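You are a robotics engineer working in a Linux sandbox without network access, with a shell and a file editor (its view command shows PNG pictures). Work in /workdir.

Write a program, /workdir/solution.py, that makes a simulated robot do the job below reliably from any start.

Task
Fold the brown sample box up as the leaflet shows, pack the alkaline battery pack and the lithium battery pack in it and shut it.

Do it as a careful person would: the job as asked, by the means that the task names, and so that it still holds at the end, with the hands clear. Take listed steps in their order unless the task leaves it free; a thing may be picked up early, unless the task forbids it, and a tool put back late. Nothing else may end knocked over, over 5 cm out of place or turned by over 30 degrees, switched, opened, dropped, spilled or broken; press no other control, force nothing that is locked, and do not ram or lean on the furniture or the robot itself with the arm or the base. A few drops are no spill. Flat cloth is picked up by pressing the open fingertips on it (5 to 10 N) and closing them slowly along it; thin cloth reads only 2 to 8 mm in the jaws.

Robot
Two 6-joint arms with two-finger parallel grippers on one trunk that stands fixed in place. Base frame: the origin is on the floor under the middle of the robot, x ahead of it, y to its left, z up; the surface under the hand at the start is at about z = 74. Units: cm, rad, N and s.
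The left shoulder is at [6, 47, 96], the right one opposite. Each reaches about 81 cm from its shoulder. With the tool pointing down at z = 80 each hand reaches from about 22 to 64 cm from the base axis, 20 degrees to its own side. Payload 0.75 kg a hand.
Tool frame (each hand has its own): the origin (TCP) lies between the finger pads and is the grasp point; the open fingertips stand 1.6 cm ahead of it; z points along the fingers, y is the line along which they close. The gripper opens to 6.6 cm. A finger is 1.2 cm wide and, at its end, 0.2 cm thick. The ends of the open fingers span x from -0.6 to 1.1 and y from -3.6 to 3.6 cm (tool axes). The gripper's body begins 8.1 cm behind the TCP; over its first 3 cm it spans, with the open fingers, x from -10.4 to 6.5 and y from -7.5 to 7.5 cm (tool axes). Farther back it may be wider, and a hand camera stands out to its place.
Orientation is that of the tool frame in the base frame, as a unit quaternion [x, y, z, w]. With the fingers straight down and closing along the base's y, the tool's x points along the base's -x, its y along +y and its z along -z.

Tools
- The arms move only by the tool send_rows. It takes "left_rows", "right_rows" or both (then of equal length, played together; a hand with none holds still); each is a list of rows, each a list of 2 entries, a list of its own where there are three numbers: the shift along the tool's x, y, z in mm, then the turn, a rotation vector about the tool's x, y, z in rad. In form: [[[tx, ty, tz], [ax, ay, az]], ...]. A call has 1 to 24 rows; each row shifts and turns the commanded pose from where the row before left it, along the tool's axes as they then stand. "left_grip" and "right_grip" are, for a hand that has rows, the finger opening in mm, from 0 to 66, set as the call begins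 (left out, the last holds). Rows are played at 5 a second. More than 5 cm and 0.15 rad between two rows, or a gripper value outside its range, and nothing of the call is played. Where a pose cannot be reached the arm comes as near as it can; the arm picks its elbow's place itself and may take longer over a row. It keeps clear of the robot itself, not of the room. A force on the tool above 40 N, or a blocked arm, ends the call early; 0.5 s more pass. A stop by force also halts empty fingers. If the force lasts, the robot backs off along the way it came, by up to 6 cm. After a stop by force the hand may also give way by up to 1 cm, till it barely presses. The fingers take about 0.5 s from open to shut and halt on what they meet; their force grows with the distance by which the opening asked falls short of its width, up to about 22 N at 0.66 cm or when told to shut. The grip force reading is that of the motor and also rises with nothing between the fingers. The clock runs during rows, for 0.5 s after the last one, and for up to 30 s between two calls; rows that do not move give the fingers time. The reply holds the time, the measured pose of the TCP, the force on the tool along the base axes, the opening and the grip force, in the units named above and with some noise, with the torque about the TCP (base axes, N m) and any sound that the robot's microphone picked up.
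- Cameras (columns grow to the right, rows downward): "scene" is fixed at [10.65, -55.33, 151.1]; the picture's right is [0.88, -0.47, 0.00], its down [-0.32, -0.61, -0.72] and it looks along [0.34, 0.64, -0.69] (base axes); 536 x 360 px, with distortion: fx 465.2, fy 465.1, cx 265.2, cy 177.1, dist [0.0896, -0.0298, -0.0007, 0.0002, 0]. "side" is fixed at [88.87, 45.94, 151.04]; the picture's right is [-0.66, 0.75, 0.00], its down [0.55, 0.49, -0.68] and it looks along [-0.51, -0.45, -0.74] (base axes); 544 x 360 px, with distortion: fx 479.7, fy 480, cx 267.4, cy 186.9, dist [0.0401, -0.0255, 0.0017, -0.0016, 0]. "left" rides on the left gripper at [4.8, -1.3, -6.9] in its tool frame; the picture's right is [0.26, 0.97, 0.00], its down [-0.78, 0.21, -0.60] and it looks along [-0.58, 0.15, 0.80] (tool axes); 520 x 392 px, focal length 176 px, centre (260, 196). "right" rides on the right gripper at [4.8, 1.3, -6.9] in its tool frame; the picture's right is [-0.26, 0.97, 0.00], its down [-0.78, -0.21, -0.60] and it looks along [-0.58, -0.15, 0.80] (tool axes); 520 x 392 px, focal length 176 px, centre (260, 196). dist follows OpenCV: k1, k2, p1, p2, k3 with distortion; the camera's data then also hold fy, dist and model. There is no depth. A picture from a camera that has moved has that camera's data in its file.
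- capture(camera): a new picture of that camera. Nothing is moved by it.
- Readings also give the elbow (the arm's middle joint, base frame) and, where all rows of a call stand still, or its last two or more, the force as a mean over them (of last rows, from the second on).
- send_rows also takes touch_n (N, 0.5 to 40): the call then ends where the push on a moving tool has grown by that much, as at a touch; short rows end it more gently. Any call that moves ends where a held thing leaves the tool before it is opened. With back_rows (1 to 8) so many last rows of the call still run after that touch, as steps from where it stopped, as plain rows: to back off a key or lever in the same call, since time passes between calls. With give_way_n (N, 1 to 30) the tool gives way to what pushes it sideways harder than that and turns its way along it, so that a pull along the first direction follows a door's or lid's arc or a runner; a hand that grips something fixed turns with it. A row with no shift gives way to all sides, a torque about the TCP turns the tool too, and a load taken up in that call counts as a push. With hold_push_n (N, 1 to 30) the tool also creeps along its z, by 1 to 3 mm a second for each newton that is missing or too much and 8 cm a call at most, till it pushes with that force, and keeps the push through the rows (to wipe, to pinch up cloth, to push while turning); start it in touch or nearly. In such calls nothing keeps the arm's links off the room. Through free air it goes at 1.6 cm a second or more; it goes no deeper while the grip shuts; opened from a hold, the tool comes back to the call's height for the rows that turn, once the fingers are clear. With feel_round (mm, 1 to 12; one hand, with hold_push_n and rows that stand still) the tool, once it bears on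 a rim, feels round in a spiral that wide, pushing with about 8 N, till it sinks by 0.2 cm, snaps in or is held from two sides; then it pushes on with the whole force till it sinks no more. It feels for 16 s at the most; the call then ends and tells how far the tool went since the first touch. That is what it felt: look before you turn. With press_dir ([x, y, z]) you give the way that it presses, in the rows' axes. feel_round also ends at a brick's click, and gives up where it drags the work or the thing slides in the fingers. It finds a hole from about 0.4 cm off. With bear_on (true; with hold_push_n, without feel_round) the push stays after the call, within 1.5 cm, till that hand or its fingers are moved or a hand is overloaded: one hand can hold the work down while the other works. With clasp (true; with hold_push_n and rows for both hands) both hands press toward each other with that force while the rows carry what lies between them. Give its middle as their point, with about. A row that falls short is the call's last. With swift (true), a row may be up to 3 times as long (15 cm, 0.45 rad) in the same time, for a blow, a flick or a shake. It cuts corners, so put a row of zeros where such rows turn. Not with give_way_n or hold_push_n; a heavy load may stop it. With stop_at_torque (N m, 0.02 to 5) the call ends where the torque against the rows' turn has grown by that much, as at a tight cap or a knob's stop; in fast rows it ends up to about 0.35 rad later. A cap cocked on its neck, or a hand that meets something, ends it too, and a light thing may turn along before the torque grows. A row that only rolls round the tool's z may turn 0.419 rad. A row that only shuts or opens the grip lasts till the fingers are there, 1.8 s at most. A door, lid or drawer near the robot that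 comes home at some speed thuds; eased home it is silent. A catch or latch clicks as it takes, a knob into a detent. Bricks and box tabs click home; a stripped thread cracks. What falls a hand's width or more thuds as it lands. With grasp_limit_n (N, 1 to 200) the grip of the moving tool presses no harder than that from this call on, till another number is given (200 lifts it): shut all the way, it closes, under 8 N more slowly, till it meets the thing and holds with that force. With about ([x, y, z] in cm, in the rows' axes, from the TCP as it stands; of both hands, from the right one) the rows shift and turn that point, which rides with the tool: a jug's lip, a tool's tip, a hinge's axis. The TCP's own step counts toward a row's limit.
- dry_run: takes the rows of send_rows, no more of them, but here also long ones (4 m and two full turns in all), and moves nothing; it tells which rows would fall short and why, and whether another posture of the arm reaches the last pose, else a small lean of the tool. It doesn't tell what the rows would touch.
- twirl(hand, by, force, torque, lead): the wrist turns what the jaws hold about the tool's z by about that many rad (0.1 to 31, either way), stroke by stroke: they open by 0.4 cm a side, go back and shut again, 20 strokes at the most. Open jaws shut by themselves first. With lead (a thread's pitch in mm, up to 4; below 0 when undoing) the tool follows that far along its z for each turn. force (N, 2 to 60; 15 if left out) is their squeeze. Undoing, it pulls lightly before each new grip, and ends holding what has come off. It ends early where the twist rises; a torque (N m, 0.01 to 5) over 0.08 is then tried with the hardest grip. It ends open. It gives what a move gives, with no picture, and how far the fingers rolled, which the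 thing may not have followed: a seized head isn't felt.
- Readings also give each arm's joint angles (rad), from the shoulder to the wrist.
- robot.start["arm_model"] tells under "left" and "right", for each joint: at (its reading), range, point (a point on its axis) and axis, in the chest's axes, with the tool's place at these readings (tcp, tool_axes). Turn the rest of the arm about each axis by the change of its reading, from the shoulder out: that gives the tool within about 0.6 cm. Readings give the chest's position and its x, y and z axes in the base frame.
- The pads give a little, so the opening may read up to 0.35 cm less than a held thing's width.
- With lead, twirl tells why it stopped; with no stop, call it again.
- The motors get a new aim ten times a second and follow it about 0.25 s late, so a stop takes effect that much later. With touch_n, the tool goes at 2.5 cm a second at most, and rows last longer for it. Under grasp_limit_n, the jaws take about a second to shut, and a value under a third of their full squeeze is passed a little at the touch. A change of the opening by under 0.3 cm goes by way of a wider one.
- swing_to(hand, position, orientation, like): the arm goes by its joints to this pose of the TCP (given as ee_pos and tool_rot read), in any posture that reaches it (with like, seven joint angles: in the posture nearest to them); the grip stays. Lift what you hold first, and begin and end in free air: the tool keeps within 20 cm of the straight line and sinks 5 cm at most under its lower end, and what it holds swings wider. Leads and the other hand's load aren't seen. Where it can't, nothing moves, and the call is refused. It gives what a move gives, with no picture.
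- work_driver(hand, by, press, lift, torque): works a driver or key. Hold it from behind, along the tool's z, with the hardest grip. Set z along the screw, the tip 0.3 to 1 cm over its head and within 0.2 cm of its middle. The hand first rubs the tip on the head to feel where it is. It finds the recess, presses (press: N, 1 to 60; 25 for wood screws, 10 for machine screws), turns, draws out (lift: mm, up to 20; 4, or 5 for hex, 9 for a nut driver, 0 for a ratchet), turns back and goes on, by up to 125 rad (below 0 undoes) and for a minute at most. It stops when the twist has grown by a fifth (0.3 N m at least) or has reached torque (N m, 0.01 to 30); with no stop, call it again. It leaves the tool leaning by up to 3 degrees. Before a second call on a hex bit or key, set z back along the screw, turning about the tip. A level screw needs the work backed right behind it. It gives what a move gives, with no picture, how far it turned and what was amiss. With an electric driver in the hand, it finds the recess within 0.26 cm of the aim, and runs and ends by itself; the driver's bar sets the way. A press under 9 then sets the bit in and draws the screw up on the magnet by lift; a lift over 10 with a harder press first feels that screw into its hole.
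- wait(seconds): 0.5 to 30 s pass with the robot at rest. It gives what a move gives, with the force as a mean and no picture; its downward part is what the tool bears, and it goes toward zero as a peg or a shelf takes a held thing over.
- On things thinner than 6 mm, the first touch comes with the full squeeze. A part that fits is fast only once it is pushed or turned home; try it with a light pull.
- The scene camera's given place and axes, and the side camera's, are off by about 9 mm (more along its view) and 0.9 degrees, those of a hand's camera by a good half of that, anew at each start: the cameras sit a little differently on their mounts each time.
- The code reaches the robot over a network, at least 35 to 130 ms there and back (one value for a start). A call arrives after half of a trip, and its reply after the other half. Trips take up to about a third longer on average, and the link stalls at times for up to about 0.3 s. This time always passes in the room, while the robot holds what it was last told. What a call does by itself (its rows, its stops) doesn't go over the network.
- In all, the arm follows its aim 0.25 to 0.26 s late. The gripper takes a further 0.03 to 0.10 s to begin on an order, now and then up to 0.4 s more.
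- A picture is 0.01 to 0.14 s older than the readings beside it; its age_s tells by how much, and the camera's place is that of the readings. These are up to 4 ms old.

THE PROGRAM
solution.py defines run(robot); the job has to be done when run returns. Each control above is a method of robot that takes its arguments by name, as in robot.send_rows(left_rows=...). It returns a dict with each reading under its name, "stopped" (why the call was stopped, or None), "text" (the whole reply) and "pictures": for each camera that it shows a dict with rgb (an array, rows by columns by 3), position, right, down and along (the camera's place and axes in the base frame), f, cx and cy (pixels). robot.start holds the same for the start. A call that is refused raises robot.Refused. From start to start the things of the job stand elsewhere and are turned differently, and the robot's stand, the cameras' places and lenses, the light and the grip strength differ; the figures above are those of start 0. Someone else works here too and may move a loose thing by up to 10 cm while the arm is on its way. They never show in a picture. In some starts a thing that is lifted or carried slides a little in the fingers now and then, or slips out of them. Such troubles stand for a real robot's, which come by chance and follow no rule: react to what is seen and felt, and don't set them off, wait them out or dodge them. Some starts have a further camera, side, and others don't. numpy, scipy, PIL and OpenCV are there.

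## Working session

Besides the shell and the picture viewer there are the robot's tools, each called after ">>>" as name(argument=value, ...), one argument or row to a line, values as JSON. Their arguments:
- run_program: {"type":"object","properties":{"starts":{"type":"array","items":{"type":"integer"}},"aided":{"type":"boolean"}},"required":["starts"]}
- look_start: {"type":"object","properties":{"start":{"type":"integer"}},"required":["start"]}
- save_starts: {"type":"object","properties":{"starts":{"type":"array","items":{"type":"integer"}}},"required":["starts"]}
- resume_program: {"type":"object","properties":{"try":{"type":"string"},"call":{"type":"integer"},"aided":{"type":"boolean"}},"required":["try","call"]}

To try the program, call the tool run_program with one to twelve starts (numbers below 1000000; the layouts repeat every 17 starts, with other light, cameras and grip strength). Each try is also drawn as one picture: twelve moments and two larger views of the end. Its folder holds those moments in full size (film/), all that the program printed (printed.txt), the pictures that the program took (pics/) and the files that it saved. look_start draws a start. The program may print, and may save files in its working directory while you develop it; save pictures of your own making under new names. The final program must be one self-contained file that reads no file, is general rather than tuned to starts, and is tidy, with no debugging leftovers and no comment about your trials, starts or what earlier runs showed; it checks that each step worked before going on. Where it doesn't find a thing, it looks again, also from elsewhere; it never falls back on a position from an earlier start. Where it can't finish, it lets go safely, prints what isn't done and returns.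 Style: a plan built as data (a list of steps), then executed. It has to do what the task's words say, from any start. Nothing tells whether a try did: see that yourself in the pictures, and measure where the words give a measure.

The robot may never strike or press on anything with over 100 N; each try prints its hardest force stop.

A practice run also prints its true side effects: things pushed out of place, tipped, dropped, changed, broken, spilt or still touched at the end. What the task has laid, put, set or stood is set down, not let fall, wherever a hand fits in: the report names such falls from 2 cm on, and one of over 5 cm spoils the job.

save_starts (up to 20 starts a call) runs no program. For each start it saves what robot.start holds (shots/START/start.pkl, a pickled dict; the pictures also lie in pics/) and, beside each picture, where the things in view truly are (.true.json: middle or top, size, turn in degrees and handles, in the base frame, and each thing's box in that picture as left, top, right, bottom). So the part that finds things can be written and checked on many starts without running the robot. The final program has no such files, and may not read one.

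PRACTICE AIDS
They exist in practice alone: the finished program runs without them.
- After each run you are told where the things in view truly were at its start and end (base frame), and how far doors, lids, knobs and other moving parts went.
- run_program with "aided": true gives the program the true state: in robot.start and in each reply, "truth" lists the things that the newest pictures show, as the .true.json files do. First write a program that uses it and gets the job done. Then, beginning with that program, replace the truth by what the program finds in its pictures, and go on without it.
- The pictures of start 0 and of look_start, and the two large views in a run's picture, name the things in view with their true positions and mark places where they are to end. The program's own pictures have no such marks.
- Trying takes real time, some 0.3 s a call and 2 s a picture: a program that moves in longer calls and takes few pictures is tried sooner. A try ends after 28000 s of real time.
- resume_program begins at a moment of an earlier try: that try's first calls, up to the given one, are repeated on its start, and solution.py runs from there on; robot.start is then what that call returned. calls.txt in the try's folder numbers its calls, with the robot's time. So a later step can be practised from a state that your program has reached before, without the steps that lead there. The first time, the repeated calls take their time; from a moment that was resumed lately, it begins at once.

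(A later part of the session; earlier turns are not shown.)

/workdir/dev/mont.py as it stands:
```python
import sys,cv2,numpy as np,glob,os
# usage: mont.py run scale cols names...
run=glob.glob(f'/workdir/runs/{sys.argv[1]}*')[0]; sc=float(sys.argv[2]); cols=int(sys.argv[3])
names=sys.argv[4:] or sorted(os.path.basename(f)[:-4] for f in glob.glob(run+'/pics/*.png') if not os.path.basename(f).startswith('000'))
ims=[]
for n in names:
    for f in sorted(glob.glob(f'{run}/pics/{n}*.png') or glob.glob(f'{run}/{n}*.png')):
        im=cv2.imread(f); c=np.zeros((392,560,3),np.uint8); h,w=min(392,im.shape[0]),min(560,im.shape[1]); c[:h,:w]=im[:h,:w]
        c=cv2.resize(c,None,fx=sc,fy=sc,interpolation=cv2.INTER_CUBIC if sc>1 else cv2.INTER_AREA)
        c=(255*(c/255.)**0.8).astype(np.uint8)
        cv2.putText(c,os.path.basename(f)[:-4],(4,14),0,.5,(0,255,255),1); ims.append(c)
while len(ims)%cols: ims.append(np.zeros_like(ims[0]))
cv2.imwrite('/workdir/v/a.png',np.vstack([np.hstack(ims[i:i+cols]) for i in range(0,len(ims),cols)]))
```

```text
truly, parts that move: brown sample box back wall turns from 90 (shut) to 0 (open) degrees: -0 at the start, -0.1 to 90.9 on the way, 88.5 at the end; brown sample box left back ear turns from 90 (shut) to 0 (open) degrees: 0 at the start, -26.8 to 164.3 on the way, 93.2 at the end; brown sample box left side turns from 90 (shut) to 0 (open) degrees: 0 at the start, -0.8 to 145.6 on the way, 89.6 at the end; brown sample box right back ear turns from 90 (shut) to 0 (open) degrees: 0 at the start, -71.4 to 155.2 on the way, 89.3 at the end; brown sample box right side turns from 90 (shut) to 0 (open) degrees: 0 at the start, 0 to 158.3 on the way, 89.4 at the end; brown sample box lid turns from 90 (shut) to 0 (open) degrees: -0 at the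 start, -13.1 to 94.2 on the way, 94.2 at the end; brown sample box front wall turns from 90 (shut) to 0 (open) degrees: -0 at the start, -0.1 to 90.7 on the way, 89.2 at the end; brown sample box left lid wing turns from 90 (shut) to 0 (open) degrees: 0 at the start, 0 to 149.7 on the way, 88.1 at the end
The box is folded, packed and shut.

start 152: the program ran to its end; ended at 1249 s after 556 calls; force stops 0; side effects: none; picture: runs/078_start152/film.png
truly, at the start (base frame, cm): brown sample box middle [29.9, -16.1, 74.1], turned -156.0 degrees; alkaline battery pack middle [30.7, 16.3, 74.9], turned 172.0 degrees; brown sample box inside top [30.0, -16.3, 74.3], turned -156.0 degrees; lithium battery pack middle [50.9, 7.9, 74.9], turned 136.0 degrees; box leaflet middle [59.5, -20.6, 87.3], turned -91.0 degrees; brown sample box left lid wing middle [45.8, -29.6, 74.1], turned to 0.0 degrees (shut 90.0, open 0.0); brown sample box lid middle [37.4, -33.0, 74.1], turned to -0.0 degrees (shut 90.0, open 0.0); brown sample box left back ear middle [42.8, -20.7, 74.1], turned to 0.0 degrees (shut 90.0, open 0.0); brown sample box lid flap middle [40.9, -40.9, 74.1], turned to 0.0 degrees (shut 90.0, open 0.0); brown sample box back wall middle [33.8, -24.8, 74.1], turned to -0.0 degrees (shut 90.0, open 0.0); brown sample box left front ear middle [35.2, -3.3, 74.1], turned to 0.0 degrees (shut 90.0, open 0.0); brown sample box inner wall middle [24.3, -3.4, 74.1], turned to 0.0 degrees (shut 90.0, open 0.0); brown sample box right lid wing middle [29.2, -37.0, 74.1], turned to 0.0 degrees (shut 90.0, open 0.0); brown sample box wall top middle [25.2, -5.4, 74.1], turned to 0.0 degrees (shut 90.0, open 0.0); brown sample box left side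 middle [39.1, -12.1, 74.1], turned to 0.0 degrees (shut 90.0, open 0.0); brown sample box front wall middle [26.0, -7.4, 74.1], turned to -0.0 degrees (shut 90.0, open 0.0)
truly, at the end (base frame, cm): brown sample box middle [37.5, 3.9, 74.1], turned -179.0 degrees; alkaline battery pack middle [34.0, 3.4, 75.2], turned 89.0 degrees; brown sample box inside top [37.5, 3.7, 74.3], turned -179.0 degrees; lithium battery pack middle [40.7, 3.0, 75.2], turned -89.0 degrees; brown sample box wall top middle [37.4, 11.2, 77.8], turned to 91.3 degrees (shut 90.0, open 0.0); brown sample box front wall middle [37.4, 11.6, 76.0], turned to 89.2 degrees (shut 90.0, open 0.0); brown sample box back wall middle [37.6, -3.9, 76.0], turned to 87.7 degrees (shut 90.0, open 0.0); brown sample box inner wall middle [37.4, 10.8, 76.0], turned to 87.6 degrees (shut 90.0, open 0.0); brown sample box lid flap middle [37.4, 10.4, 75.8], turned to 84.8 degrees (shut 90.0, open 0.0); brown sample box left back ear middle [43.7, -3.4, 76.0], turned to 89.3 degrees (shut 90.0, open 0.0); brown sample box left front ear middle [43.3, 11.3, 76.0], turned to 89.4 degrees (shut 90.0, open 0.0); brown sample box right back ear middle [31.6, -3.5, 76.0], turned to 89.9 degrees (shut 90.0, open 0.0); brown sample box lid middle [37.5, 3.2, 77.5], turned to 94.7 degrees (shut 90.0, open 0.0); brown sample box right side middle [29.3, 3.7, 76.0], turned to 90.0 degrees (shut 90.0, open 0.0); brown sample box left side middle [45.7, 4.0, 76.0], turned to 89.4 degrees (shut 90.0, open 0.0); brown sample box right lid wing middle [29.8, 3.3, 76.2], turned to 88.3 degrees (shut 90.0, open 0.0)
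truly, parts that move: brown sample box left lid wing turns from 90 (shut) to 0 (open) degrees: 0 at the start, 0 to 151.8 on the way, 89.5 at the end; brown sample box lid turns from 90 (shut) to 0 (open) degrees: -0 at the start, -7.6 to 94.7 on the way, 94.7 at the end; brown sample box left back ear turns from 90 (shut) to 0 (open) degrees: 0 at the start, -32.4 to 152.3 on the way, 89.3 at the end; brown sample box lid flap turns from 90 (shut) to 0 (open) degrees: 0 at the start, -36.3 to 117.3 on the way, 84.8 at the end; brown sample box back wall turns from 90 (shut) to 0 (open) degrees: -0 at the start, -0.1 to 90.7 on the way, 87.7 at the end; brown sample box left front ear turns from 90 (shut) to 0 (open) degrees: 0 at the start, -32.4 to 154.1 on the way, 89.4 at the end; brown sample box inner wall turns from 90 (shut) to 0 (open) degrees: 0 at the start, 0 to 108.2 on the way, 87.6 at the end; brown sample box right lid wing turns from 90 (shut) to 0 (open) degrees: 0 at the start, 0 to 149.7 on the way, 88.3 at the end
The box is folded, packed and shut.

start 153: the program ran to its end; ended at 1261 s after 578 calls; force stops 0; side effects: none; picture: runs/078_start153/film.png
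truly, at the start (base frame, cm): brown sample box middle [48.7, -0.5, 74.1], turned -163.0 degrees; alkaline battery pack middle [38.2, 23.4, 74.9], turned -89.0 degrees; brown sample box inside top [48.7, -0.7, 74.3], turned -163.0 degrees; lithium battery pack middle [55.3, 24.1, 74.9], turned -143.0 degrees; brown sample box inner wall middle [44.7, 12.7, 74.1], turned to 0.0 degrees (shut 90.0, open 0.0); brown sample box wall top middle [45.3, 10.7, 74.1], turned to 0.0 degrees (shut 90.0, open 0.0); brown sample box front wall middle [45.9, 8.6, 74.1], turned to -0.0 degrees (shut 90.0, open 0.0); brown sample box right front ear middle [36.3, 5.8, 74.1], turned to 0.0 degrees (shut 90.0, open 0.0); brown sample box left front ear middle [55.5, 11.5, 74.1], turned to 0.0 degrees (shut 90.0, open 0.0); brown sample box right side middle [39.1, -3.4, 74.1], turned to 0.0 degrees (shut 90.0, open 0.0); brown sample box right back ear middle [41.9, -12.5, 74.1], turned to 0.0 degrees (shut 90.0, open 0.0); brown sample box left side middle [58.3, 2.4, 74.1], turned to 0.0 degrees (shut 90.0, open 0.0); brown sample box right lid wing middle [45.4, -21.2, 74.1], turned to 0.0 degrees (shut 90.0, open 0.0); brown sample box back wall middle [51.4, -9.7, 74.1], turned to -0.0 degrees (shut 90.0, open 0.0); box leaflet middle [74.0, 5.9, 87.3], turned -91.0 degrees; brown sample box lid middle [54.1, -18.3, 74.1], turned to -0.0 degrees (shut 90.0, open 0.0)
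truly, at the end (base frame, cm): brown sample box middle [37.2, 1.9, 74.1], turned -177.0 degrees; alkaline battery pack middle [33.8, 1.5, 75.2], turned -87.0 degrees; brown sample box inside top [37.2, 1.7, 74.3], turned -177.0 degrees; lithium battery pack middle [40.5, 1.5, 75.2], turned 93.0 degrees; brown sample box wall top middle [36.9, 9.2, 77.8], turned to 91.2 degrees (shut 90.0, open 0.0); brown sample box front wall middle [36.9, 9.5, 76.0], turned to 89.2 degrees (shut 90.0, open 0.0); brown sample box inner wall middle [36.9, 8.8, 76.0], turned to 87.7 degrees (shut 90.0, open 0.0); brown sample box back wall middle [37.6, -5.8, 76.0], turned to 88.8 degrees (shut 90.0, open 0.0); brown sample box lid flap middle [36.9, 8.4, 75.7], turned to 86.1 degrees (shut 90.0, open 0.0); brown sample box left front ear middle [42.8, 9.5, 76.0], turned to 89.4 degrees (shut 90.0, open 0.0); brown sample box left back ear middle [43.6, -5.2, 76.0], turned to 89.4 degrees (shut 90.0, open 0.0); brown sample box right back ear middle [31.5, -5.8, 76.0], turned to 89.4 degrees (shut 90.0, open 0.0); brown sample box lid middle [37.3, 1.3, 77.5], turned to 93.9 degrees (shut 90.0, open 0.0); brown sample box left side middle [45.4, 2.2, 76.0], turned to 89.3 degrees (shut 90.0, open 0.0); brown sample box left lid wing middle [45.0, 1.8, 76.1], turned to 89.0 degrees (shut 90.0, open 0.0); brown sample box right side middle [29.1, 1.5, 76.0], turned to 89.4 degrees (shut 90.0, open 0.0)
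truly, parts that move: brown sample box inner wall turns from 90 (shut) to 0 (open) degrees: 0 at the start, 0 to 109.6 on the way, 87.7 at the end; brown sample box wall top turns from 90 (shut) to 0 (open) degrees: 0 at the start, 0 to 98.3 on the way, 91.2 at the end; brown sample box front wall turns from 90 (shut) to 0 (open) degrees: -0 at the start, -0.2 to 90.7 on the way, 89.2 at the end; brown sample box right front ear turns from 90 (shut) to 0 (open) degrees: 0 at the start, -62.3 to 152.8 on the way, 89.4 at the end; brown sample box left front ear turns from 90 (shut) to 0 (open) degrees: 0 at the start, -37.4 to 149 on the way, 89.4 at the end; brown sample box right side turns from 90 (shut) to 0 (open) degrees: 0 at the start, 0 to 155.6 on the way, 89.4 at the end; brown sample box right back ear turns from 90 (shut) to 0 (open) degrees: 0 at the start, -62.2 to 155.4 on the way, 89.4 at the end; brown sample box left side turns from 90 (shut) to 0 (open) degrees: 0 at the start, 0 to 148.8 on the way, 89.3 at the end
The box is folded, packed and shut.

start 164: the program ran to its end; ended at 1122 s after 494 calls; force stops 3, the hardest at 46 N; side effects: none; picture: runs/078_start164/film.png
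truly, at the start (base frame, cm): brown sample box middle [41.4, -7.9, 74.1], turned 146.0 degrees; alkaline battery pack middle [35.6, 21.5, 74.9], turned 10.0 degrees; brown sample box inside top [41.3, -8.1, 74.3], turned 146.0 degrees; lithium battery pack middle [47.3, 12.8, 74.9], turned -179.0 degrees; brown sample box back wall middle [36.0, -15.8, 74.1], turned to -0.0 degrees (shut 90.0, open 0.0); brown sample box right back ear middle [27.9, -10.1, 74.1], turned to 0.0 degrees (shut 90.0, open 0.0); brown sample box right side middle [33.2, -2.2, 74.1], turned to 0.0 degrees (shut 90.0, open 0.0); brown sample box lid middle [30.9, -23.2, 74.1], turned to -0.0 degrees (shut 90.0, open 0.0); brown sample box right lid wing middle [23.3, -18.3, 74.1], turned to 0.0 degrees (shut 90.0, open 0.0); brown sample box right front ear middle [38.6, 5.6, 74.1], turned to 0.0 degrees (shut 90.0, open 0.0); brown sample box left back ear middle [44.3, -21.4, 74.1], turned to 0.0 degrees (shut 90.0, open 0.0); brown sample box left side middle [49.7, -13.6, 74.1], turned to 0.0 degrees (shut 90.0, open 0.0); brown sample box front wall middle [46.8, -0.1, 74.1], turned to -0.0 degrees (shut 90.0, open 0.0); brown sample box left lid wing middle [38.3, -28.5, 74.1], turned to 0.0 degrees (shut 90.0, open 0.0); brown sample box wall top middle [48.1, 1.7, 74.1], turned to 0.0 degrees (shut 90.0, open 0.0); brown sample box inner wall middle [49.3, 3.5, 74.1], turned to 0.0 degrees (shut 90.0, open 0.0)
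truly, at the end (base frame, cm): brown sample box middle [39.9, 3.6, 74.1], turned -170.0 degrees; alkaline battery pack middle [32.9, 38.7, 74.9], turned 1.0 degrees; brown sample box inside top [39.9, 3.5, 74.3], turned -170.0 degrees; lithium battery pack middle [33.3, 30.5, 74.9], turned -179.0 degrees; brown sample box wall top middle [38.6, 10.9, 77.8], turned to 91.0 degrees (shut 90.0, open 0.0); brown sample box front wall middle [38.6, 11.2, 76.0], turned to 89.2 degrees (shut 90.0, open 0.0); brown sample box inner wall middle [38.7, 10.5, 76.0], turned to 87.9 degrees (shut 90.0, open 0.0); brown sample box left side middle [48.0, 5.1, 76.0], turned to 88.9 degrees (shut 90.0, open 0.0); brown sample box right side middle [31.9, 2.2, 76.0], turned to 90.0 degrees (shut 90.0, open 0.0); brown sample box left back ear middle [47.2, -2.6, 76.0], turned to 87.1 degrees (shut 90.0, open 0.0); brown sample box right back ear middle [35.2, -4.6, 76.0], turned to 89.9 degrees (shut 90.0, open 0.0); brown sample box back wall middle [41.5, -5.3, 75.4], turned to 40.5 degrees (shut 90.0, open 0.0); brown sample box lid middle [43.0, -13.7, 77.3], turned to -34.3 degrees (shut 90.0, open 0.0); yellow t-shirt middle [61.5, 36.9, 75.1], its own corners (two of the hem, then the upper outer ends) [[73.5, 39.3, 75.3], [73.3, 32.8, 74.9], [64.7, 29.9, 74.9], [64.8, 44.2, 75.1]], the middle of its top edge [74.0, 37.2, 74.8], 27% lying open; brown sample box left lid wing middle [51.9, -12.4, 77.4], turned to 0.7 degrees (shut 90.0, open 0.0); brown sample box right lid wing middle [34.1, -15.5, 77.7], turned to 14.3 degrees (shut 90.0, open 0.0)
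truly, parts that move: brown sample box back wall turns from 90 (shut) to 0 (open) degrees: -0 at the start, -0.1 to 90.7 on the way, 40.5 at the end; brown sample box right back ear turns from 90 (shut) to 0 (open) degrees: 0 at the start, -56.2 to 155.4 on the way, 89.9 at the end; brown sample box right side turns from 90 (shut) to 0 (open) degrees: 0 at the start, 0 to 153.8 on the way, 90 at the end; brown sample box lid turns from 90 (shut) to 0 (open) degrees: -0 at the start, -65.7 to 11.7 on the way, -34.3 at the end; brown sample box right lid wing turns from 90 (shut) to 0 (open) degrees: 0 at the start, -2.5 to 33.1 on the way, 14.3 at the end; brown sample box right front ear turns from 90 (shut) to 0 (open) degrees: 0 at the start, -56.2 to 154.5 on the way, 89.5 at the end; brown sample box left back ear turns from 90 (shut) to 0 (open) degrees: 0 at the start, -26.8 to 150 on the way, 87.1 at the end; brown sample box left side turns from 90 (shut) to 0 (open) degrees: 0 at the start, -0.4 to 145.7 on the way, 88.9 at the end
fold the near wing in: a move was stopped: stopped in row 5 (right hand): the force on the tool passed its limit at 40 N (the readings are from after the stop); the commanded pose is now the measured one
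fold the near wing in: a move was stopped: stopped in row 1 (right hand): the force on the tool passed its limit at 41 N (the readings are from after the stop); the commanded pose is now the measured one
fold the near wing in: a move was stopped: stopped in row 1 (right hand): the force on the tool passed its limit at 46 N (the readings are from after the stop); the commanded pose is now the measured one
Stopped: the right hand cannot reach [ 18.8 -78.4  88.2]. Not done: fold the near wing in; fold the far wing in; fold the flap; pack the alkaline battery pack; pack the lithium battery pack; shut the lid and tuck its flap in; press the lid home.

start 131: the program ran to its end; ended at 1288 s after 580 calls; force stops 1, the hardest at 40 N; side effects: none; picture: runs/078_start131/film.png
truly, at the start (base frame, cm): brown sample box middle [42.1, -7.4, 74.1], turned 150.0 degrees; alkaline battery pack middle [33.9, 17.1, 74.9], turned 36.0 degrees; brown sample box inside top [42.0, -7.6, 74.3], turned 150.0 degrees; lithium battery pack middle [49.0, 21.0, 74.9], turned 166.0 degrees; brown sample box right back ear middle [28.7, -10.6, 74.1], turned to 0.0 degrees (shut 90.0, open 0.0); brown sample box back wall middle [37.4, -15.7, 74.1], turned to -0.0 degrees (shut 90.0, open 0.0); brown sample box right side middle [33.4, -2.4, 74.1], turned to 0.0 degrees (shut 90.0, open 0.0); brown sample box right lid wing middle [24.9, -19.2, 74.1], turned to 0.0 degrees (shut 90.0, open 0.0); brown sample box lid middle [32.9, -23.5, 74.1], turned to 0.0 degrees (shut 90.0, open 0.0); brown sample box left back ear middle [46.0, -20.6, 74.1], turned to 0.0 degrees (shut 90.0, open 0.0); brown sample box left side middle [50.8, -12.4, 74.1], turned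 to 0.0 degrees (shut 90.0, open 0.0); brown sample box left lid wing middle [40.6, -28.2, 74.1], turned to 0.0 degrees (shut 90.0, open 0.0); brown sample box front wall middle [46.9, 0.8, 74.1], turned to -0.0 degrees (shut 90.0, open 0.0); brown sample box right front ear middle [38.2, 5.9, 74.1], turned to 0.0 degrees (shut 90.0, open 0.0); brown sample box lid flap middle [28.6, -30.9, 74.1], turned to 0.0 degrees (shut 90.0, open 0.0); brown sample box wall top middle [47.9, 2.7, 74.1], turned to 0.0 degrees (shut 90.0, open 0.0)
truly, at the end (base frame, cm): brown sample box middle [38.8, 1.2, 74.1], turned -179.0 degrees; alkaline battery pack middle [35.2, 0.7, 75.2], turned -88.0 degrees; brown sample box inside top [38.8, 1.0, 74.3], turned -179.0 degrees; lithium battery pack middle [42.1, 0.9, 75.2], turned -89.0 degrees; brown sample box wall top middle [38.7, 8.5, 77.8], turned to 92.2 degrees (shut 90.0, open 0.0); brown sample box front wall middle [38.7, 8.9, 76.0], turned to 89.2 degrees (shut 90.0, open 0.0); brown sample box inner wall middle [38.7, 8.1, 76.0], turned to 86.7 degrees (shut 90.0, open 0.0); brown sample box back wall middle [38.8, -6.6, 76.0], turned to 87.7 degrees (shut 90.0, open 0.0); brown sample box lid flap middle [38.7, 7.7, 75.8], turned to 84.6 degrees (shut 90.0, open 0.0); brown sample box right front ear middle [32.8, 8.4, 76.0], turned to 89.4 degrees (shut 90.0, open 0.0); brown sample box left front ear middle [44.6, 8.6, 76.0], turned to 89.4 degrees (shut 90.0, open 0.0); brown sample box right back ear middle [32.8, -6.2, 76.0], turned to 89.3 degrees (shut 90.0, open 0.0); brown sample box left back ear middle [44.9, -6.1, 76.0], turned to 89.3 degrees (shut 90.0, open 0.0); brown sample box lid middle [38.8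, 0.5, 77.5], turned to 95.0 degrees (shut 90.0, open 0.0); brown sample box right side middle [30.6, 1.1, 76.0], turned to 89.5 degrees (shut 90.0, open 0.0); brown sample box right lid wing middle [31.0, 0.6, 76.1], turned to 87.0 degrees (shut 90.0, open 0.0)
truly, parts that move: brown sample box right back ear turns from 90 (shut) to 0 (open) degrees: 0 at the start, -56.7 to 149.1 on the way, 89.3 at the end; brown sample box back wall turns from 90 (shut) to 0 (open) degrees: -0 at the start, -0.1 to 90.7 on the way, 87.7 at the end; brown sample box right side turns from 90 (shut) to 0 (open) degrees: 0 at the start, 0 to 153.9 on the way, 89.5 at the end; brown sample box right lid wing turns from 90 (shut) to 0 (open) degrees: 0 at the start, 0 to 147.1 on the way, 87 at the end; brown sample box lid turns from 90 (shut) to 0 (open) degrees: 0 at the start, -12.7 to 95 on the way, 95 at the end; brown sample box left back ear turns from 90 (shut) to 0 (open) degrees: 0 at the start, -28.1 to 154.5 on the way, 89.3 at the end; brown sample box left side turns from 90 (shut) to 0 (open) degrees: 0 at the start, -0.1 to 146.6 on the way, 89.5 at the end; brown sample box left lid wing turns from 90 (shut) to 0 (open) degrees: 0 at the start, 0 to 149.4 on the way, 88.1 at the end
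roll the inner wall over the ears till its tabs click: a move was stopped: stopped in row 9 (left hand): the force on the tool passed its limit at 40 N (the readings are from after the stop); the commanded pose is now the measured one
The box is folded, packed and shut.

start 138: the program ran to its end; ended at 1266 s after 556 calls; force stops 0; side effects: none; picture: runs/078_start138/film.png
truly, at the start (base frame, cm): brown sample box middle [42.9, -11.7, 74.1], turned 178.0 degrees; alkaline battery pack middle [36.4, 9.3, 74.9], turned -173.0 degrees; brown sample box inside top [42.9, -11.9, 74.3], turned 178.0 degrees; lithium battery pack middle [54.0, 10.8, 74.9], turned 22.0 degrees; brown sample box right back ear middle [32.5, -20.7, 74.1], turned to 0.0 degrees (shut 90.0, open 0.0); brown sample box back wall middle [42.5, -21.2, 74.1], turned to -0.0 degrees (shut 90.0, open 0.0); brown sample box right side middle [32.9, -11.3, 74.1], turned to 0.0 degrees (shut 90.0, open 0.0); brown sample box right lid wing middle [33.0, -30.1, 74.1], turned to 0.0 degrees (shut 90.0, open 0.0); brown sample box inner wall middle [43.5, 2.1, 74.1], turned to 0.0 degrees (shut 90.0, open 0.0); brown sample box lid middle [42.1, -30.2, 74.1], turned to -0.0 degrees (shut 90.0, open 0.0); brown sample box wall top middle [43.4, 0.0, 74.1], turned to 0.0 degrees (shut 90.0, open 0.0); brown sample box right front ear middle [33.3, -1.7, 74.1], turned to 0.0 degrees (shut 90.0, open 0.0); brown sample box left back ear middle [52.5, -21.6, 74.1], turned to 0.0 degrees (shut 90.0, open 0.0); brown sample box front wall middle [43.3, -2.2, 74.1], turned to -0.0 degrees (shut 90.0, open 0.0); brown sample box left lid wing middle [51.2, -30.9, 74.1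], turned to 0.0 degrees (shut 90.0, open 0.0); brown sample box left side middle [52.9, -12.1, 74.1], turned to 0.0 degrees (shut 90.0, open 0.0)
truly, at the end (base frame, cm): brown sample box middle [37.4, 1.3, 74.1], turned -179.0 degrees; alkaline battery pack middle [34.0, 0.9, 75.2], turned 90.0 degrees; brown sample box inside top [37.4, 1.1, 74.3], turned -179.0 degrees; lithium battery pack middle [40.5, 0.9, 75.2], turned -90.0 degrees; brown sample box wall top middle [37.2, 8.6, 77.8], turned to 92.5 degrees (shut 90.0, open 0.0); brown sample box front wall middle [37.2, 8.9, 76.0], turned to 89.2 degrees (shut 90.0, open 0.0); brown sample box inner wall middle [37.2, 8.2, 76.0], turned to 86.4 degrees (shut 90.0, open 0.0); brown sample box lid flap middle [37.2, 7.8, 75.7], turned to 86.0 degrees (shut 90.0, open 0.0); brown sample box back wall middle [37.6, -6.4, 76.0], turned to 88.7 degrees (shut 90.0, open 0.0); brown sample box right back ear middle [31.6, -6.2, 76.0], turned to 89.9 degrees (shut 90.0, open 0.0); brown sample box left back ear middle [43.7, -5.9, 76.0], turned to 89.4 degrees (shut 90.0, open 0.0); brown sample box lid middle [37.4, 0.7, 77.5], turned to 94.0 degrees (shut 90.0, open 0.0); brown sample box right side middle [29.3, 1.0, 76.0], turned to 90.1 degrees (shut 90.0, open 0.0); brown sample box left side middle [45.6, 1.5, 76.0], turned to 89.3 degrees (shut 90.0, open 0.0); brown sample box right lid wing middle [29.7, 0.7, 76.1], turned to 87.4 degrees (shut 90.0, open 0.0); brown sample box left lid wing middle [45.2, 1.1, 76.1], turned to 88.3 degrees (shut 90.0, open 0.0)
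truly, parts that move: brown sample box right back ear turns from 90 (shut) to 0 (open) degrees: 0 at the start, -57 to 154 on the way, 89.9 at the end; brown sample box back wall turns from 90 (shut) to 0 (open) degrees: -0 at the start, -0.8 to 90.7 on the way, 88.7 at the end; brown sample box right side turns from 90 (shut) to 0 (open) degrees: 0 at the start, 0 to 154 on the way, 90.1 at the end; brown sample box right lid wing turns from 90 (shut) to 0 (open) degrees: 0 at the start, 0 to 148.2 on the way, 87.4 at the end; brown sample box inner wall turns from 90 (shut) to 0 (open) degrees: 0 at the start, 0 to 109.1 on the way, 86.4 at the end; brown sample box lid turns from 90 (shut) to 0 (open) degrees: -0 at the start, -14 to 94 on the way, 94 at the end; brown sample box wall top turns from 90 (shut) to 0 (open) degrees: 0 at the start, -0.1 to 98.3 on the way, 92.5 at the end; brown sample box right front ear turns from 90 (shut) to 0 (open) degrees: 0 at the start, -57.1 to 159.2 on the way, 89.5 at the end
The box is folded, packed and shut.

start 139: the program ran to its end; ended at 1182 s after 533 calls; force stops 0; side effects: none; picture: runs/078_start139/film.png
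truly, at the start (base frame, cm): brown sample box middle [41.1, -12.2, 74.1], turned 157.0 degrees; alkaline battery pack middle [34.0, 19.9, 74.9], turned 176.0 degrees; brown sample box inside top [41.0, -12.3, 74.3], turned 157.0 degrees; lithium battery pack middle [51.3, 19.6, 74.9], turned 74.0 degrees; brown sample box right side middle [31.9, -8.3, 74.1], turned to 0.0 degrees (shut 90.0, open 0.0); brown sample box right back ear middle [28.3, -17.0, 74.1], turned to 0.0 degrees (shut 90.0, open 0.0); brown sample box back wall middle [37.4, -20.9, 74.1], turned to -0.0 degrees (shut 90.0, open 0.0); brown sample box right front ear middle [35.6, 0.6, 74.1], turned to 0.0 degrees (shut 90.0, open 0.0); brown sample box front wall middle [44.8, -3.4, 74.1], turned to -0.0 degrees (shut 90.0, open 0.0); brown sample box right lid wing middle [25.5, -26.0, 74.1], turned to 0.0 degrees (shut 90.0, open 0.0); brown sample box wall top middle [45.6, -1.3, 74.1], turned to 0.0 degrees (shut 90.0, open 0.0); brown sample box lid middle [34.0, -29.2, 74.1], turned to -0.0 degrees (shut 90.0, open 0.0); brown sample box left side middle [50.4, -16.0, 74.1], turned to 0.0 degrees (shut 90.0, open 0.0); brown sample box inner wall middle [46.5, 0.6, 74.1], turned to 0.0 degrees (shut 90.0, open 0.0); brown sample box left back ear middle [46.7, -24.7, 74.1], turned to 0.0 degrees (shut 90.0, open 0.0); brown sample box left front ear middle [54.0, -7.2, 74.1], turned to 0.0 degrees (shut 90.0, open 0.0)
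truly, at the end (base frame, cm): brown sample box middle [37.2, 1.4, 74.1], turned -177.0 degrees; alkaline battery pack middle [34.1, 1.0, 75.2], turned 94.0 degrees; brown sample box inside top [37.3, 1.2, 74.3], turned -177.0 degrees; lithium battery pack middle [40.9, 1.1, 75.2], turned 92.0 degrees; brown sample box wall top middle [36.8, 8.7, 77.8], turned to 91.4 degrees (shut 90.0, open 0.0); brown sample box back wall middle [37.7, -6.3, 76.0], turned to 89.5 degrees (shut 90.0, open 0.0); brown sample box front wall middle [36.8, 9.1, 76.0], turned to 89.2 degrees (shut 90.0, open 0.0); brown sample box inner wall middle [36.8, 8.3, 76.0], turned to 87.5 degrees (shut 90.0, open 0.0); brown sample box left back ear middle [43.7, -5.6, 76.0], turned to 89.4 degrees (shut 90.0, open 0.0); brown sample box lid flap middle [36.9, 8.0, 75.7], turned to 87.0 degrees (shut 90.0, open 0.0); brown sample box right back ear middle [31.6, -6.3, 76.0], turned to 89.4 degrees (shut 90.0, open 0.0); brown sample box lid middle [37.3, 0.9, 77.5], turned to 93.2 degrees (shut 90.0, open 0.0); brown sample box left lid wing middle [45.0, 1.5, 76.1], turned to 87.9 degrees (shut 90.0, open 0.0); brown sample box left side middle [45.4, 1.9, 76.0], turned to 89.3 degrees (shut 90.0, open 0.0); brown sample box right side middle [29.1, 0.9, 76.0], turned to 89.3 degrees (shut 90.0, open 0.0); brown sample box right lid wing middle [29.5, 0.6, 76.1], turned to 86.9 degrees (shut 90.0, open 0.0)
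truly, parts that move: brown sample box right side turns from 90 (shut) to 0 (open) degrees: 0 at the start, 0 to 154.1 on the way, 89.3 at the end; brown sample box right back ear turns from 90 (shut) to 0 (open) degrees: 0 at the start, -57.4 to 153.3 on the way, 89.4 at the end; brown sample box back wall turns from 90 (shut) to 0 (open) degrees: -0 at the start, -1 to 90.7 on the way, 89.5 at the end; brown sample box right front ear turns from 90 (shut) to 0 (open) degrees: 0 at the start, -57.5 to 153 on the way, 89.4 at the end; brown sample box front wall turns from 90 (shut) to 0 (open) degrees: -0 at the start, -0.1 to 90.8 on the way, 89.2 at the end; brown sample box right lid wing turns from 90 (shut) to 0 (open) degrees: 0 at the start, -1.8 to 146.7 on the way, 86.9 at the end; brown sample box wall top turns from 90 (shut) to 0 (open) degrees: 0 at the start, 0 to 98.4 on the way, 91.4 at the end; brown sample box lid turns from 90 (shut) to 0 (open) degrees: -0 at the start, -19.7 to 93.2 on the way, 93.2 at the end
The box is folded, packed and shut.

start 140: the program ran to its end; ended at 1266 s after 566 calls; force stops 0; side effects: none; picture: runs/078_start140/film.png
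truly, at the start (base frame, cm): brown sample box middle [44.8, -20.5, 74.1], turned 179.0 degrees; alkaline battery pack middle [38.7, 22.7, 74.9], turned -105.0 degrees; brown sample box inside top [44.8, -20.7, 74.3], turned 179.0 degrees; lithium battery pack middle [35.2, 10.5, 74.9], turned 166.0 degrees; brown sample box right side middle [34.8, -20.4, 74.1], turned to 0.0 degrees (shut 90.0, open 0.0); brown sample box right front ear middle [34.9, -10.8, 74.1], turned to 0.0 degrees (shut 90.0, open 0.0); brown sample box right back ear middle [34.7, -29.8, 74.1], turned to 0.0 degrees (shut 90.0, open 0.0); brown sample box front wall middle [44.9, -11.0, 74.1], turned to -0.0 degrees (shut 90.0, open 0.0); brown sample box back wall middle [44.7, -30.0, 74.1], turned to -0.0 degrees (shut 90.0, open 0.0); brown sample box wall top middle [44.9, -8.8, 74.1], turned to 0.0 degrees (shut 90.0, open 0.0); brown sample box inner wall middle [44.9, -6.6, 74.1], turned to 0.0 degrees (shut 90.0, open 0.0); brown sample box left side middle [54.8, -20.6, 74.1], turned to 0.0 degrees (shut 90.0, open 0.0); brown sample box right lid wing middle [35.5, -39.2, 74.1], turned to 0.0 degrees (shut 90.0, open 0.0); brown sample box left front ear middle [54.9, -11.0, 74.1], turned to 0.0 degrees (shut 90.0, open 0.0); brown sample box left back ear middle [54.6, -30.0, 74.1], turned to 0.0 degrees (shut 90.0, open 0.0); brown sample box lid middle [44.6, -39.0, 74.1], turned to -0.0 degrees (shut 90.0, open 0.0)
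truly, at the end (base frame, cm): brown sample box middle [38.5, 0.4, 74.1], turned -177.0 degrees; alkaline battery pack middle [35.4, -0.3, 75.2], turned 93.0 degrees; brown sample box inside top [38.5, 0.3, 74.3], turned -177.0 degrees; brown sample box wall top middle [38.0, 7.8, 77.8], turned to 91.8 degrees (shut 90.0, open 0.0); brown sample box back wall middle [38.9, -7.3, 76.0], turned to 86.2 degrees (shut 90.0, open 0.0); brown sample box front wall middle [38.0, 8.1, 76.0], turned to 89.2 degrees (shut 90.0, open 0.0); brown sample box inner wall middle [38.0, 7.4, 76.0], turned to 87.1 degrees (shut 90.0, open 0.0); brown sample box lid flap middle [38.1, 6.9, 75.8], turned to 82.8 degrees (shut 90.0, open 0.0); brown sample box right back ear middle [32.9, -7.3, 76.0], turned to 89.2 degrees (shut 90.0, open 0.0); brown sample box left back ear middle [44.9, -6.5, 76.0], turned to 89.2 degrees (shut 90.0, open 0.0); brown sample box left front ear middle [43.9, 8.1, 76.0], turned to 89.4 degrees (shut 90.0, open 0.0); brown sample box right front ear middle [32.1, 7.4, 76.0], turned to 89.4 degrees (shut 90.0, open 0.0); brown sample box lid middle [38.5, -0.3, 77.5], turned to 96.3 degrees (shut 90.0, open 0.0); brown sample box left side middle [46.6, 0.9, 76.0], turned to 89.7 degrees (shut 90.0, open 0.0); brown sample box right side middle [30.3, -0.1, 76.0], turned to 89.7 degrees (shut 90.0, open 0.0); brown sample box left lid wing middle [46.2, 0.4, 76.1], turned to 88.6 degrees (shut 90.0, open 0.0)
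truly, parts that move: brown sample box right side turns from 90 (shut) to 0 (open) degrees: 0 at the start, 0 to 151.6 on the way, 89.7 at the end; brown sample box right front ear turns from 90 (shut) to 0 (open) degrees: 0 at the start, -48.8 to 153.1 on the way, 89.4 at the end; brown sample box right back ear turns from 90 (shut) to 0 (open) degrees: 0 at the start, -48.8 to 151.9 on the way, 89.2 at the end; brown sample box front wall turns from 90 (shut) to 0 (open) degrees: -0 at the start, -0.1 to 90.8 on the way, 89.2 at the end; brown sample box back wall turns from 90 (shut) to 0 (open) degrees: -0 at the start, -0.1 to 90.8 on the way, 86.2 at the end; brown sample box wall top turns from 90 (shut) to 0 (open) degrees: 0 at the start, -0.4 to 98.4 on the way, 91.8 at the end; brown sample box inner wall turns from 90 (shut) to 0 (open) degrees: 0 at the start, 0 to 112.5 on the way, 87.1 at the end; brown sample box left side turns from 90 (shut) to 0 (open) degrees: 0 at the start, 0 to 147.3 on the way, 89.7 at the end
crease the front wall's top: the box is not where it was
The box is folded, packed and shut.
```

```bash
cd /workdir; ls runs/078_start132/pics | grep png | tail -30 | tr '\n' ' '; echo; ls runs/078_start164/pics | grep png | tail -42 | tr '\n' ' '; echo; python dev/mont.py 078_start132 0.62 5 $(ls runs/078_start132/pics | grep png | tail -25 | sed 's/.png//'); cp v/a.png v/b.png; python dev/mont.py 078_start164 0.55 6 $(ls runs/078_start164/pics | grep png | tail -42 | sed 's/.png//'); sed -n '31,48p' dev/h_steps.py; sed -n '/def stand_up/,/def raise_front/p' dev/h_steps.py; sed -n '/def lid_edge/,/def raise_back/p' dev/h_steps.py
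```

```text
176_left.png 182_left.png 186_left.png 187_right.png 193_left.png 198_right.png 204_right.png 208_right.png 209_left.png 215_right.png 221_right.png 225_right.png 226_left.png 231_right.png 238_left.png 244_left.png 248_left.png 249_right.png 254_left.png 259_left.png 263_left.png 264_right.png 270_left.png 274_left.png 279_left.png 280_right.png 285_left.png 290_left.png 294_left.png 295_right.png 
366_left.png 374_left.png 377_left.png 378_right.png 382_left.png 408_left.png 411_left.png 412_right.png 415_right.png 420_left.png 431_right.png 432_right.png 433_left.png 436_left.png 440_right.png 446_right.png 449_right.png 450_left.png 453_left.png 457_left.png 460_left.png 461_right.png 464_left.png 470_right.png 471_scene.png 472_side.png 473_left.png 474_right.png 484_right.png 487_right.png 488_left.png 493_right.png 504_scene.png 505_side.png 506_left.png 507_right.png 510_left.png 525_scene.png 526_side.png 527_left.png 528_right.png 531_left.png 
class Folding(Hands):
    """The steps at the card. Each makes one attempt and then looks what has come of it."""

    seated, lid_set = False, 0

    def measure_room(self):
        """The blank as it lies shows where the table is free: how far ahead it is laid out, and its sides are worked."""
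        farthest = apply(self.world.box(), EDGE_POINTS)[:, 0].max()
        self.room = {FLAT: np.clip(farthest - 14, 36.8, 39.4), NEAR: np.clip(farthest - 9.5, 39.3, 41),
                     FAR: np.clip(farthest - 14, 36.8, BENCH)}

    def named(self, part, s, *end):
        """The hinge of a part that the box has on its near and on its far side."""
        return (part, s * int(self.near[0]), *end)

    def angle(self, hinge):
        return self.world.angles()[hinge]

    def stand_up(self, s):
        """Overfold a side, so that its crease takes a set, and let it spring back upright. That splays its ears."""
        side = self.named("side", s)
        lever, top = Lever(side, SIDE_WIDTH, -3.2), 148 - 2 * s + self.varied(0, 5, 10, 10)
        self.hoped = {side: 87, **{self.named("ear", s, e): -22 for e in (FRONT, BACK)}}
        self.stand_aside(self.bow, -14)
        self.pin(self.stern, 2.5, self.room[s])
        stance = Stance(-EY, -25, 10 * lever.out, 6.3 if s == NEAR else 4.5, lever.out)
        self.approach(self.bow, stance, lever, self.angle(side))
        self.stroke(self.bow, stance, lever, self.angle(side), top, [(30, 9), (60, 0)], 5)
        self.check(self.bow, -14)
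        self.world.expect(self.named("ear", s, BACK), self.angle(self.named("ear", s, FRONT)), 5)

    def turn_ear(self, s, e):
        """Push an ear round, low down so that its side does not tip in."""
        ear, side, out = self.named("ear", s, e), self.named("side", s), s * self.near
        hand = self.bow if e == FRONT else self.stern
        stance = Stance(e * EY, -25, 7 * out, 4.5, out)

        def ray(angle):
            return cosd(angle) * e * EY - sind(angle) * out

        def tip(angle, height=0.75):
            return (SIDE_X + 0.1) * out + e * EAR_Y * EY + height * EZ + 3.3 * ray(angle - 4 - 10 * abs(sind(angle)))

        self.hoped = {ear: 88, side: 78}
        self.stand_aside(hand, 14 * e)
        self.pin(self.other(hand), -2.5 * e, self.room[s])
        start, top = self.angle(ear), self.varied(140, 145, 150, 150)
        first = start - 30 if start > 15 else min(start - 30, -50)
        self.come(hand, stance, tip(first, 6))
        self.look(hand)
        self.follow(hand, self.aim(stance, tip(first), 1.5),
                    *[self.aim(stance, tip(a), 0.7, 2 * ray(a + 90)) for a in np.arange(top, start, -15)[::-1]])
        self.rig.wait(5)
        self.follow(hand, *[self.aim(stance, tip(a)) for a in (top - 20, 100, 70)], self.aim(stance, tip(60, 7), 2.0))
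        self.check(hand, 14 * e)

    def square_side(self, s):
        """Turning the ears leaves a side leaning out; push it upright again."""
        lever = Lever(self.named("side", s), SIDE_WIDTH, -3.2)
        stance, reach = Stance(-EY, -25, 10 * lever.out, 4.5, lever.out), 0.1 - 0.2 * self.attempt
        self.hoped = {lever.hinge: 86}
        self.stand_aside(self.bow, -14)
        self.pin(self.stern, 2.5)
        self.come(self.bow, stance, lever.pivot + 2.5 * lever.out + 5.5 * EZ)
        self.look(self.bow)
        path = (2.2, 2.7, 2.0, 0), (reach, 2.7, 0.6, 2), (reach, 2.7, 0.6, 2), (1.6, 2.7, 0.8, 0), (1.6, 6.5, 2.0, 0)
        self.follow(self.bow, *[self.aim(stance, lever.pivot + out * lever.out + up * EZ, pace, -push * lever.out)
                                for out, up, pace, push in path])
        self.check(self.bow, -14)

    def lever_up(self, e):
        """Pin the front or back wall by its crease and tilt the tray up from it by one of its sides."""
        hand, wall, aside = (self.bow, "front", (-14, 10)) if e == FRONT else (self.stern, "back", (30, 18))
        lifter, top = self.other(hand), (40 if e == FRONT else 32) + 3 * self.attempt
        stance = Stance(self.inward[lifter], 47 if e == FRONT else 37, width=2.8)
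        spot = SIDE_X * self.near - 2.0 * e * EY + 1.8 * EZ

        def grip(angle, force=0.0):
            tilted = about(hinge_point(wall), -np.radians(angle) * PANELS[wall][2])
            return self.aim_at(tilted @ stance.tool_at(spot), 1.0, force * tilted[:3, 2])

        self.hoped = {wall: 0.63 * (top - 12)}
        self.stand_aside(lifter, -14 * e)
        self.hold(hand, 0, e * (END_Y + 1.1), width=2.4, back=38)
        self.slide(hand, BENCH)
        self.come(lifter, stance, spot - 4.5 * stance.rot[:, 2])
        self.look(lifter)
        self.follow(lifter, grip(0))
        self.follow(lifter, *[grip(0)] * 4, width=0)
        self.follow(lifter, *[grip(angle, 3) for angle in np.linspace(0, top, 6)[1:]])
        self.rig.wait(5)
        self.follow(lifter, grip(0.6 * top))
        self.stand_aside(hand, *aside)
        self.follow(lifter, grip(0.3 * top), grip(0))
        self.follow(lifter, *[grip(0)] * 3, self.aim(stance, spot - 4.5 * stance.rot[:, 2], 1.5), width=2.4)
        self.check(hand, *aside)

    def raise_front(self):
    def lid_edge(self):
        return apply(panel_poses(self.world.angles())["flap"], (0, 28.5, CARD / 2))

    def lid_lifted(self):
        return self.lid_edge()[2] > 2.0

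    def raise_back(self):
```

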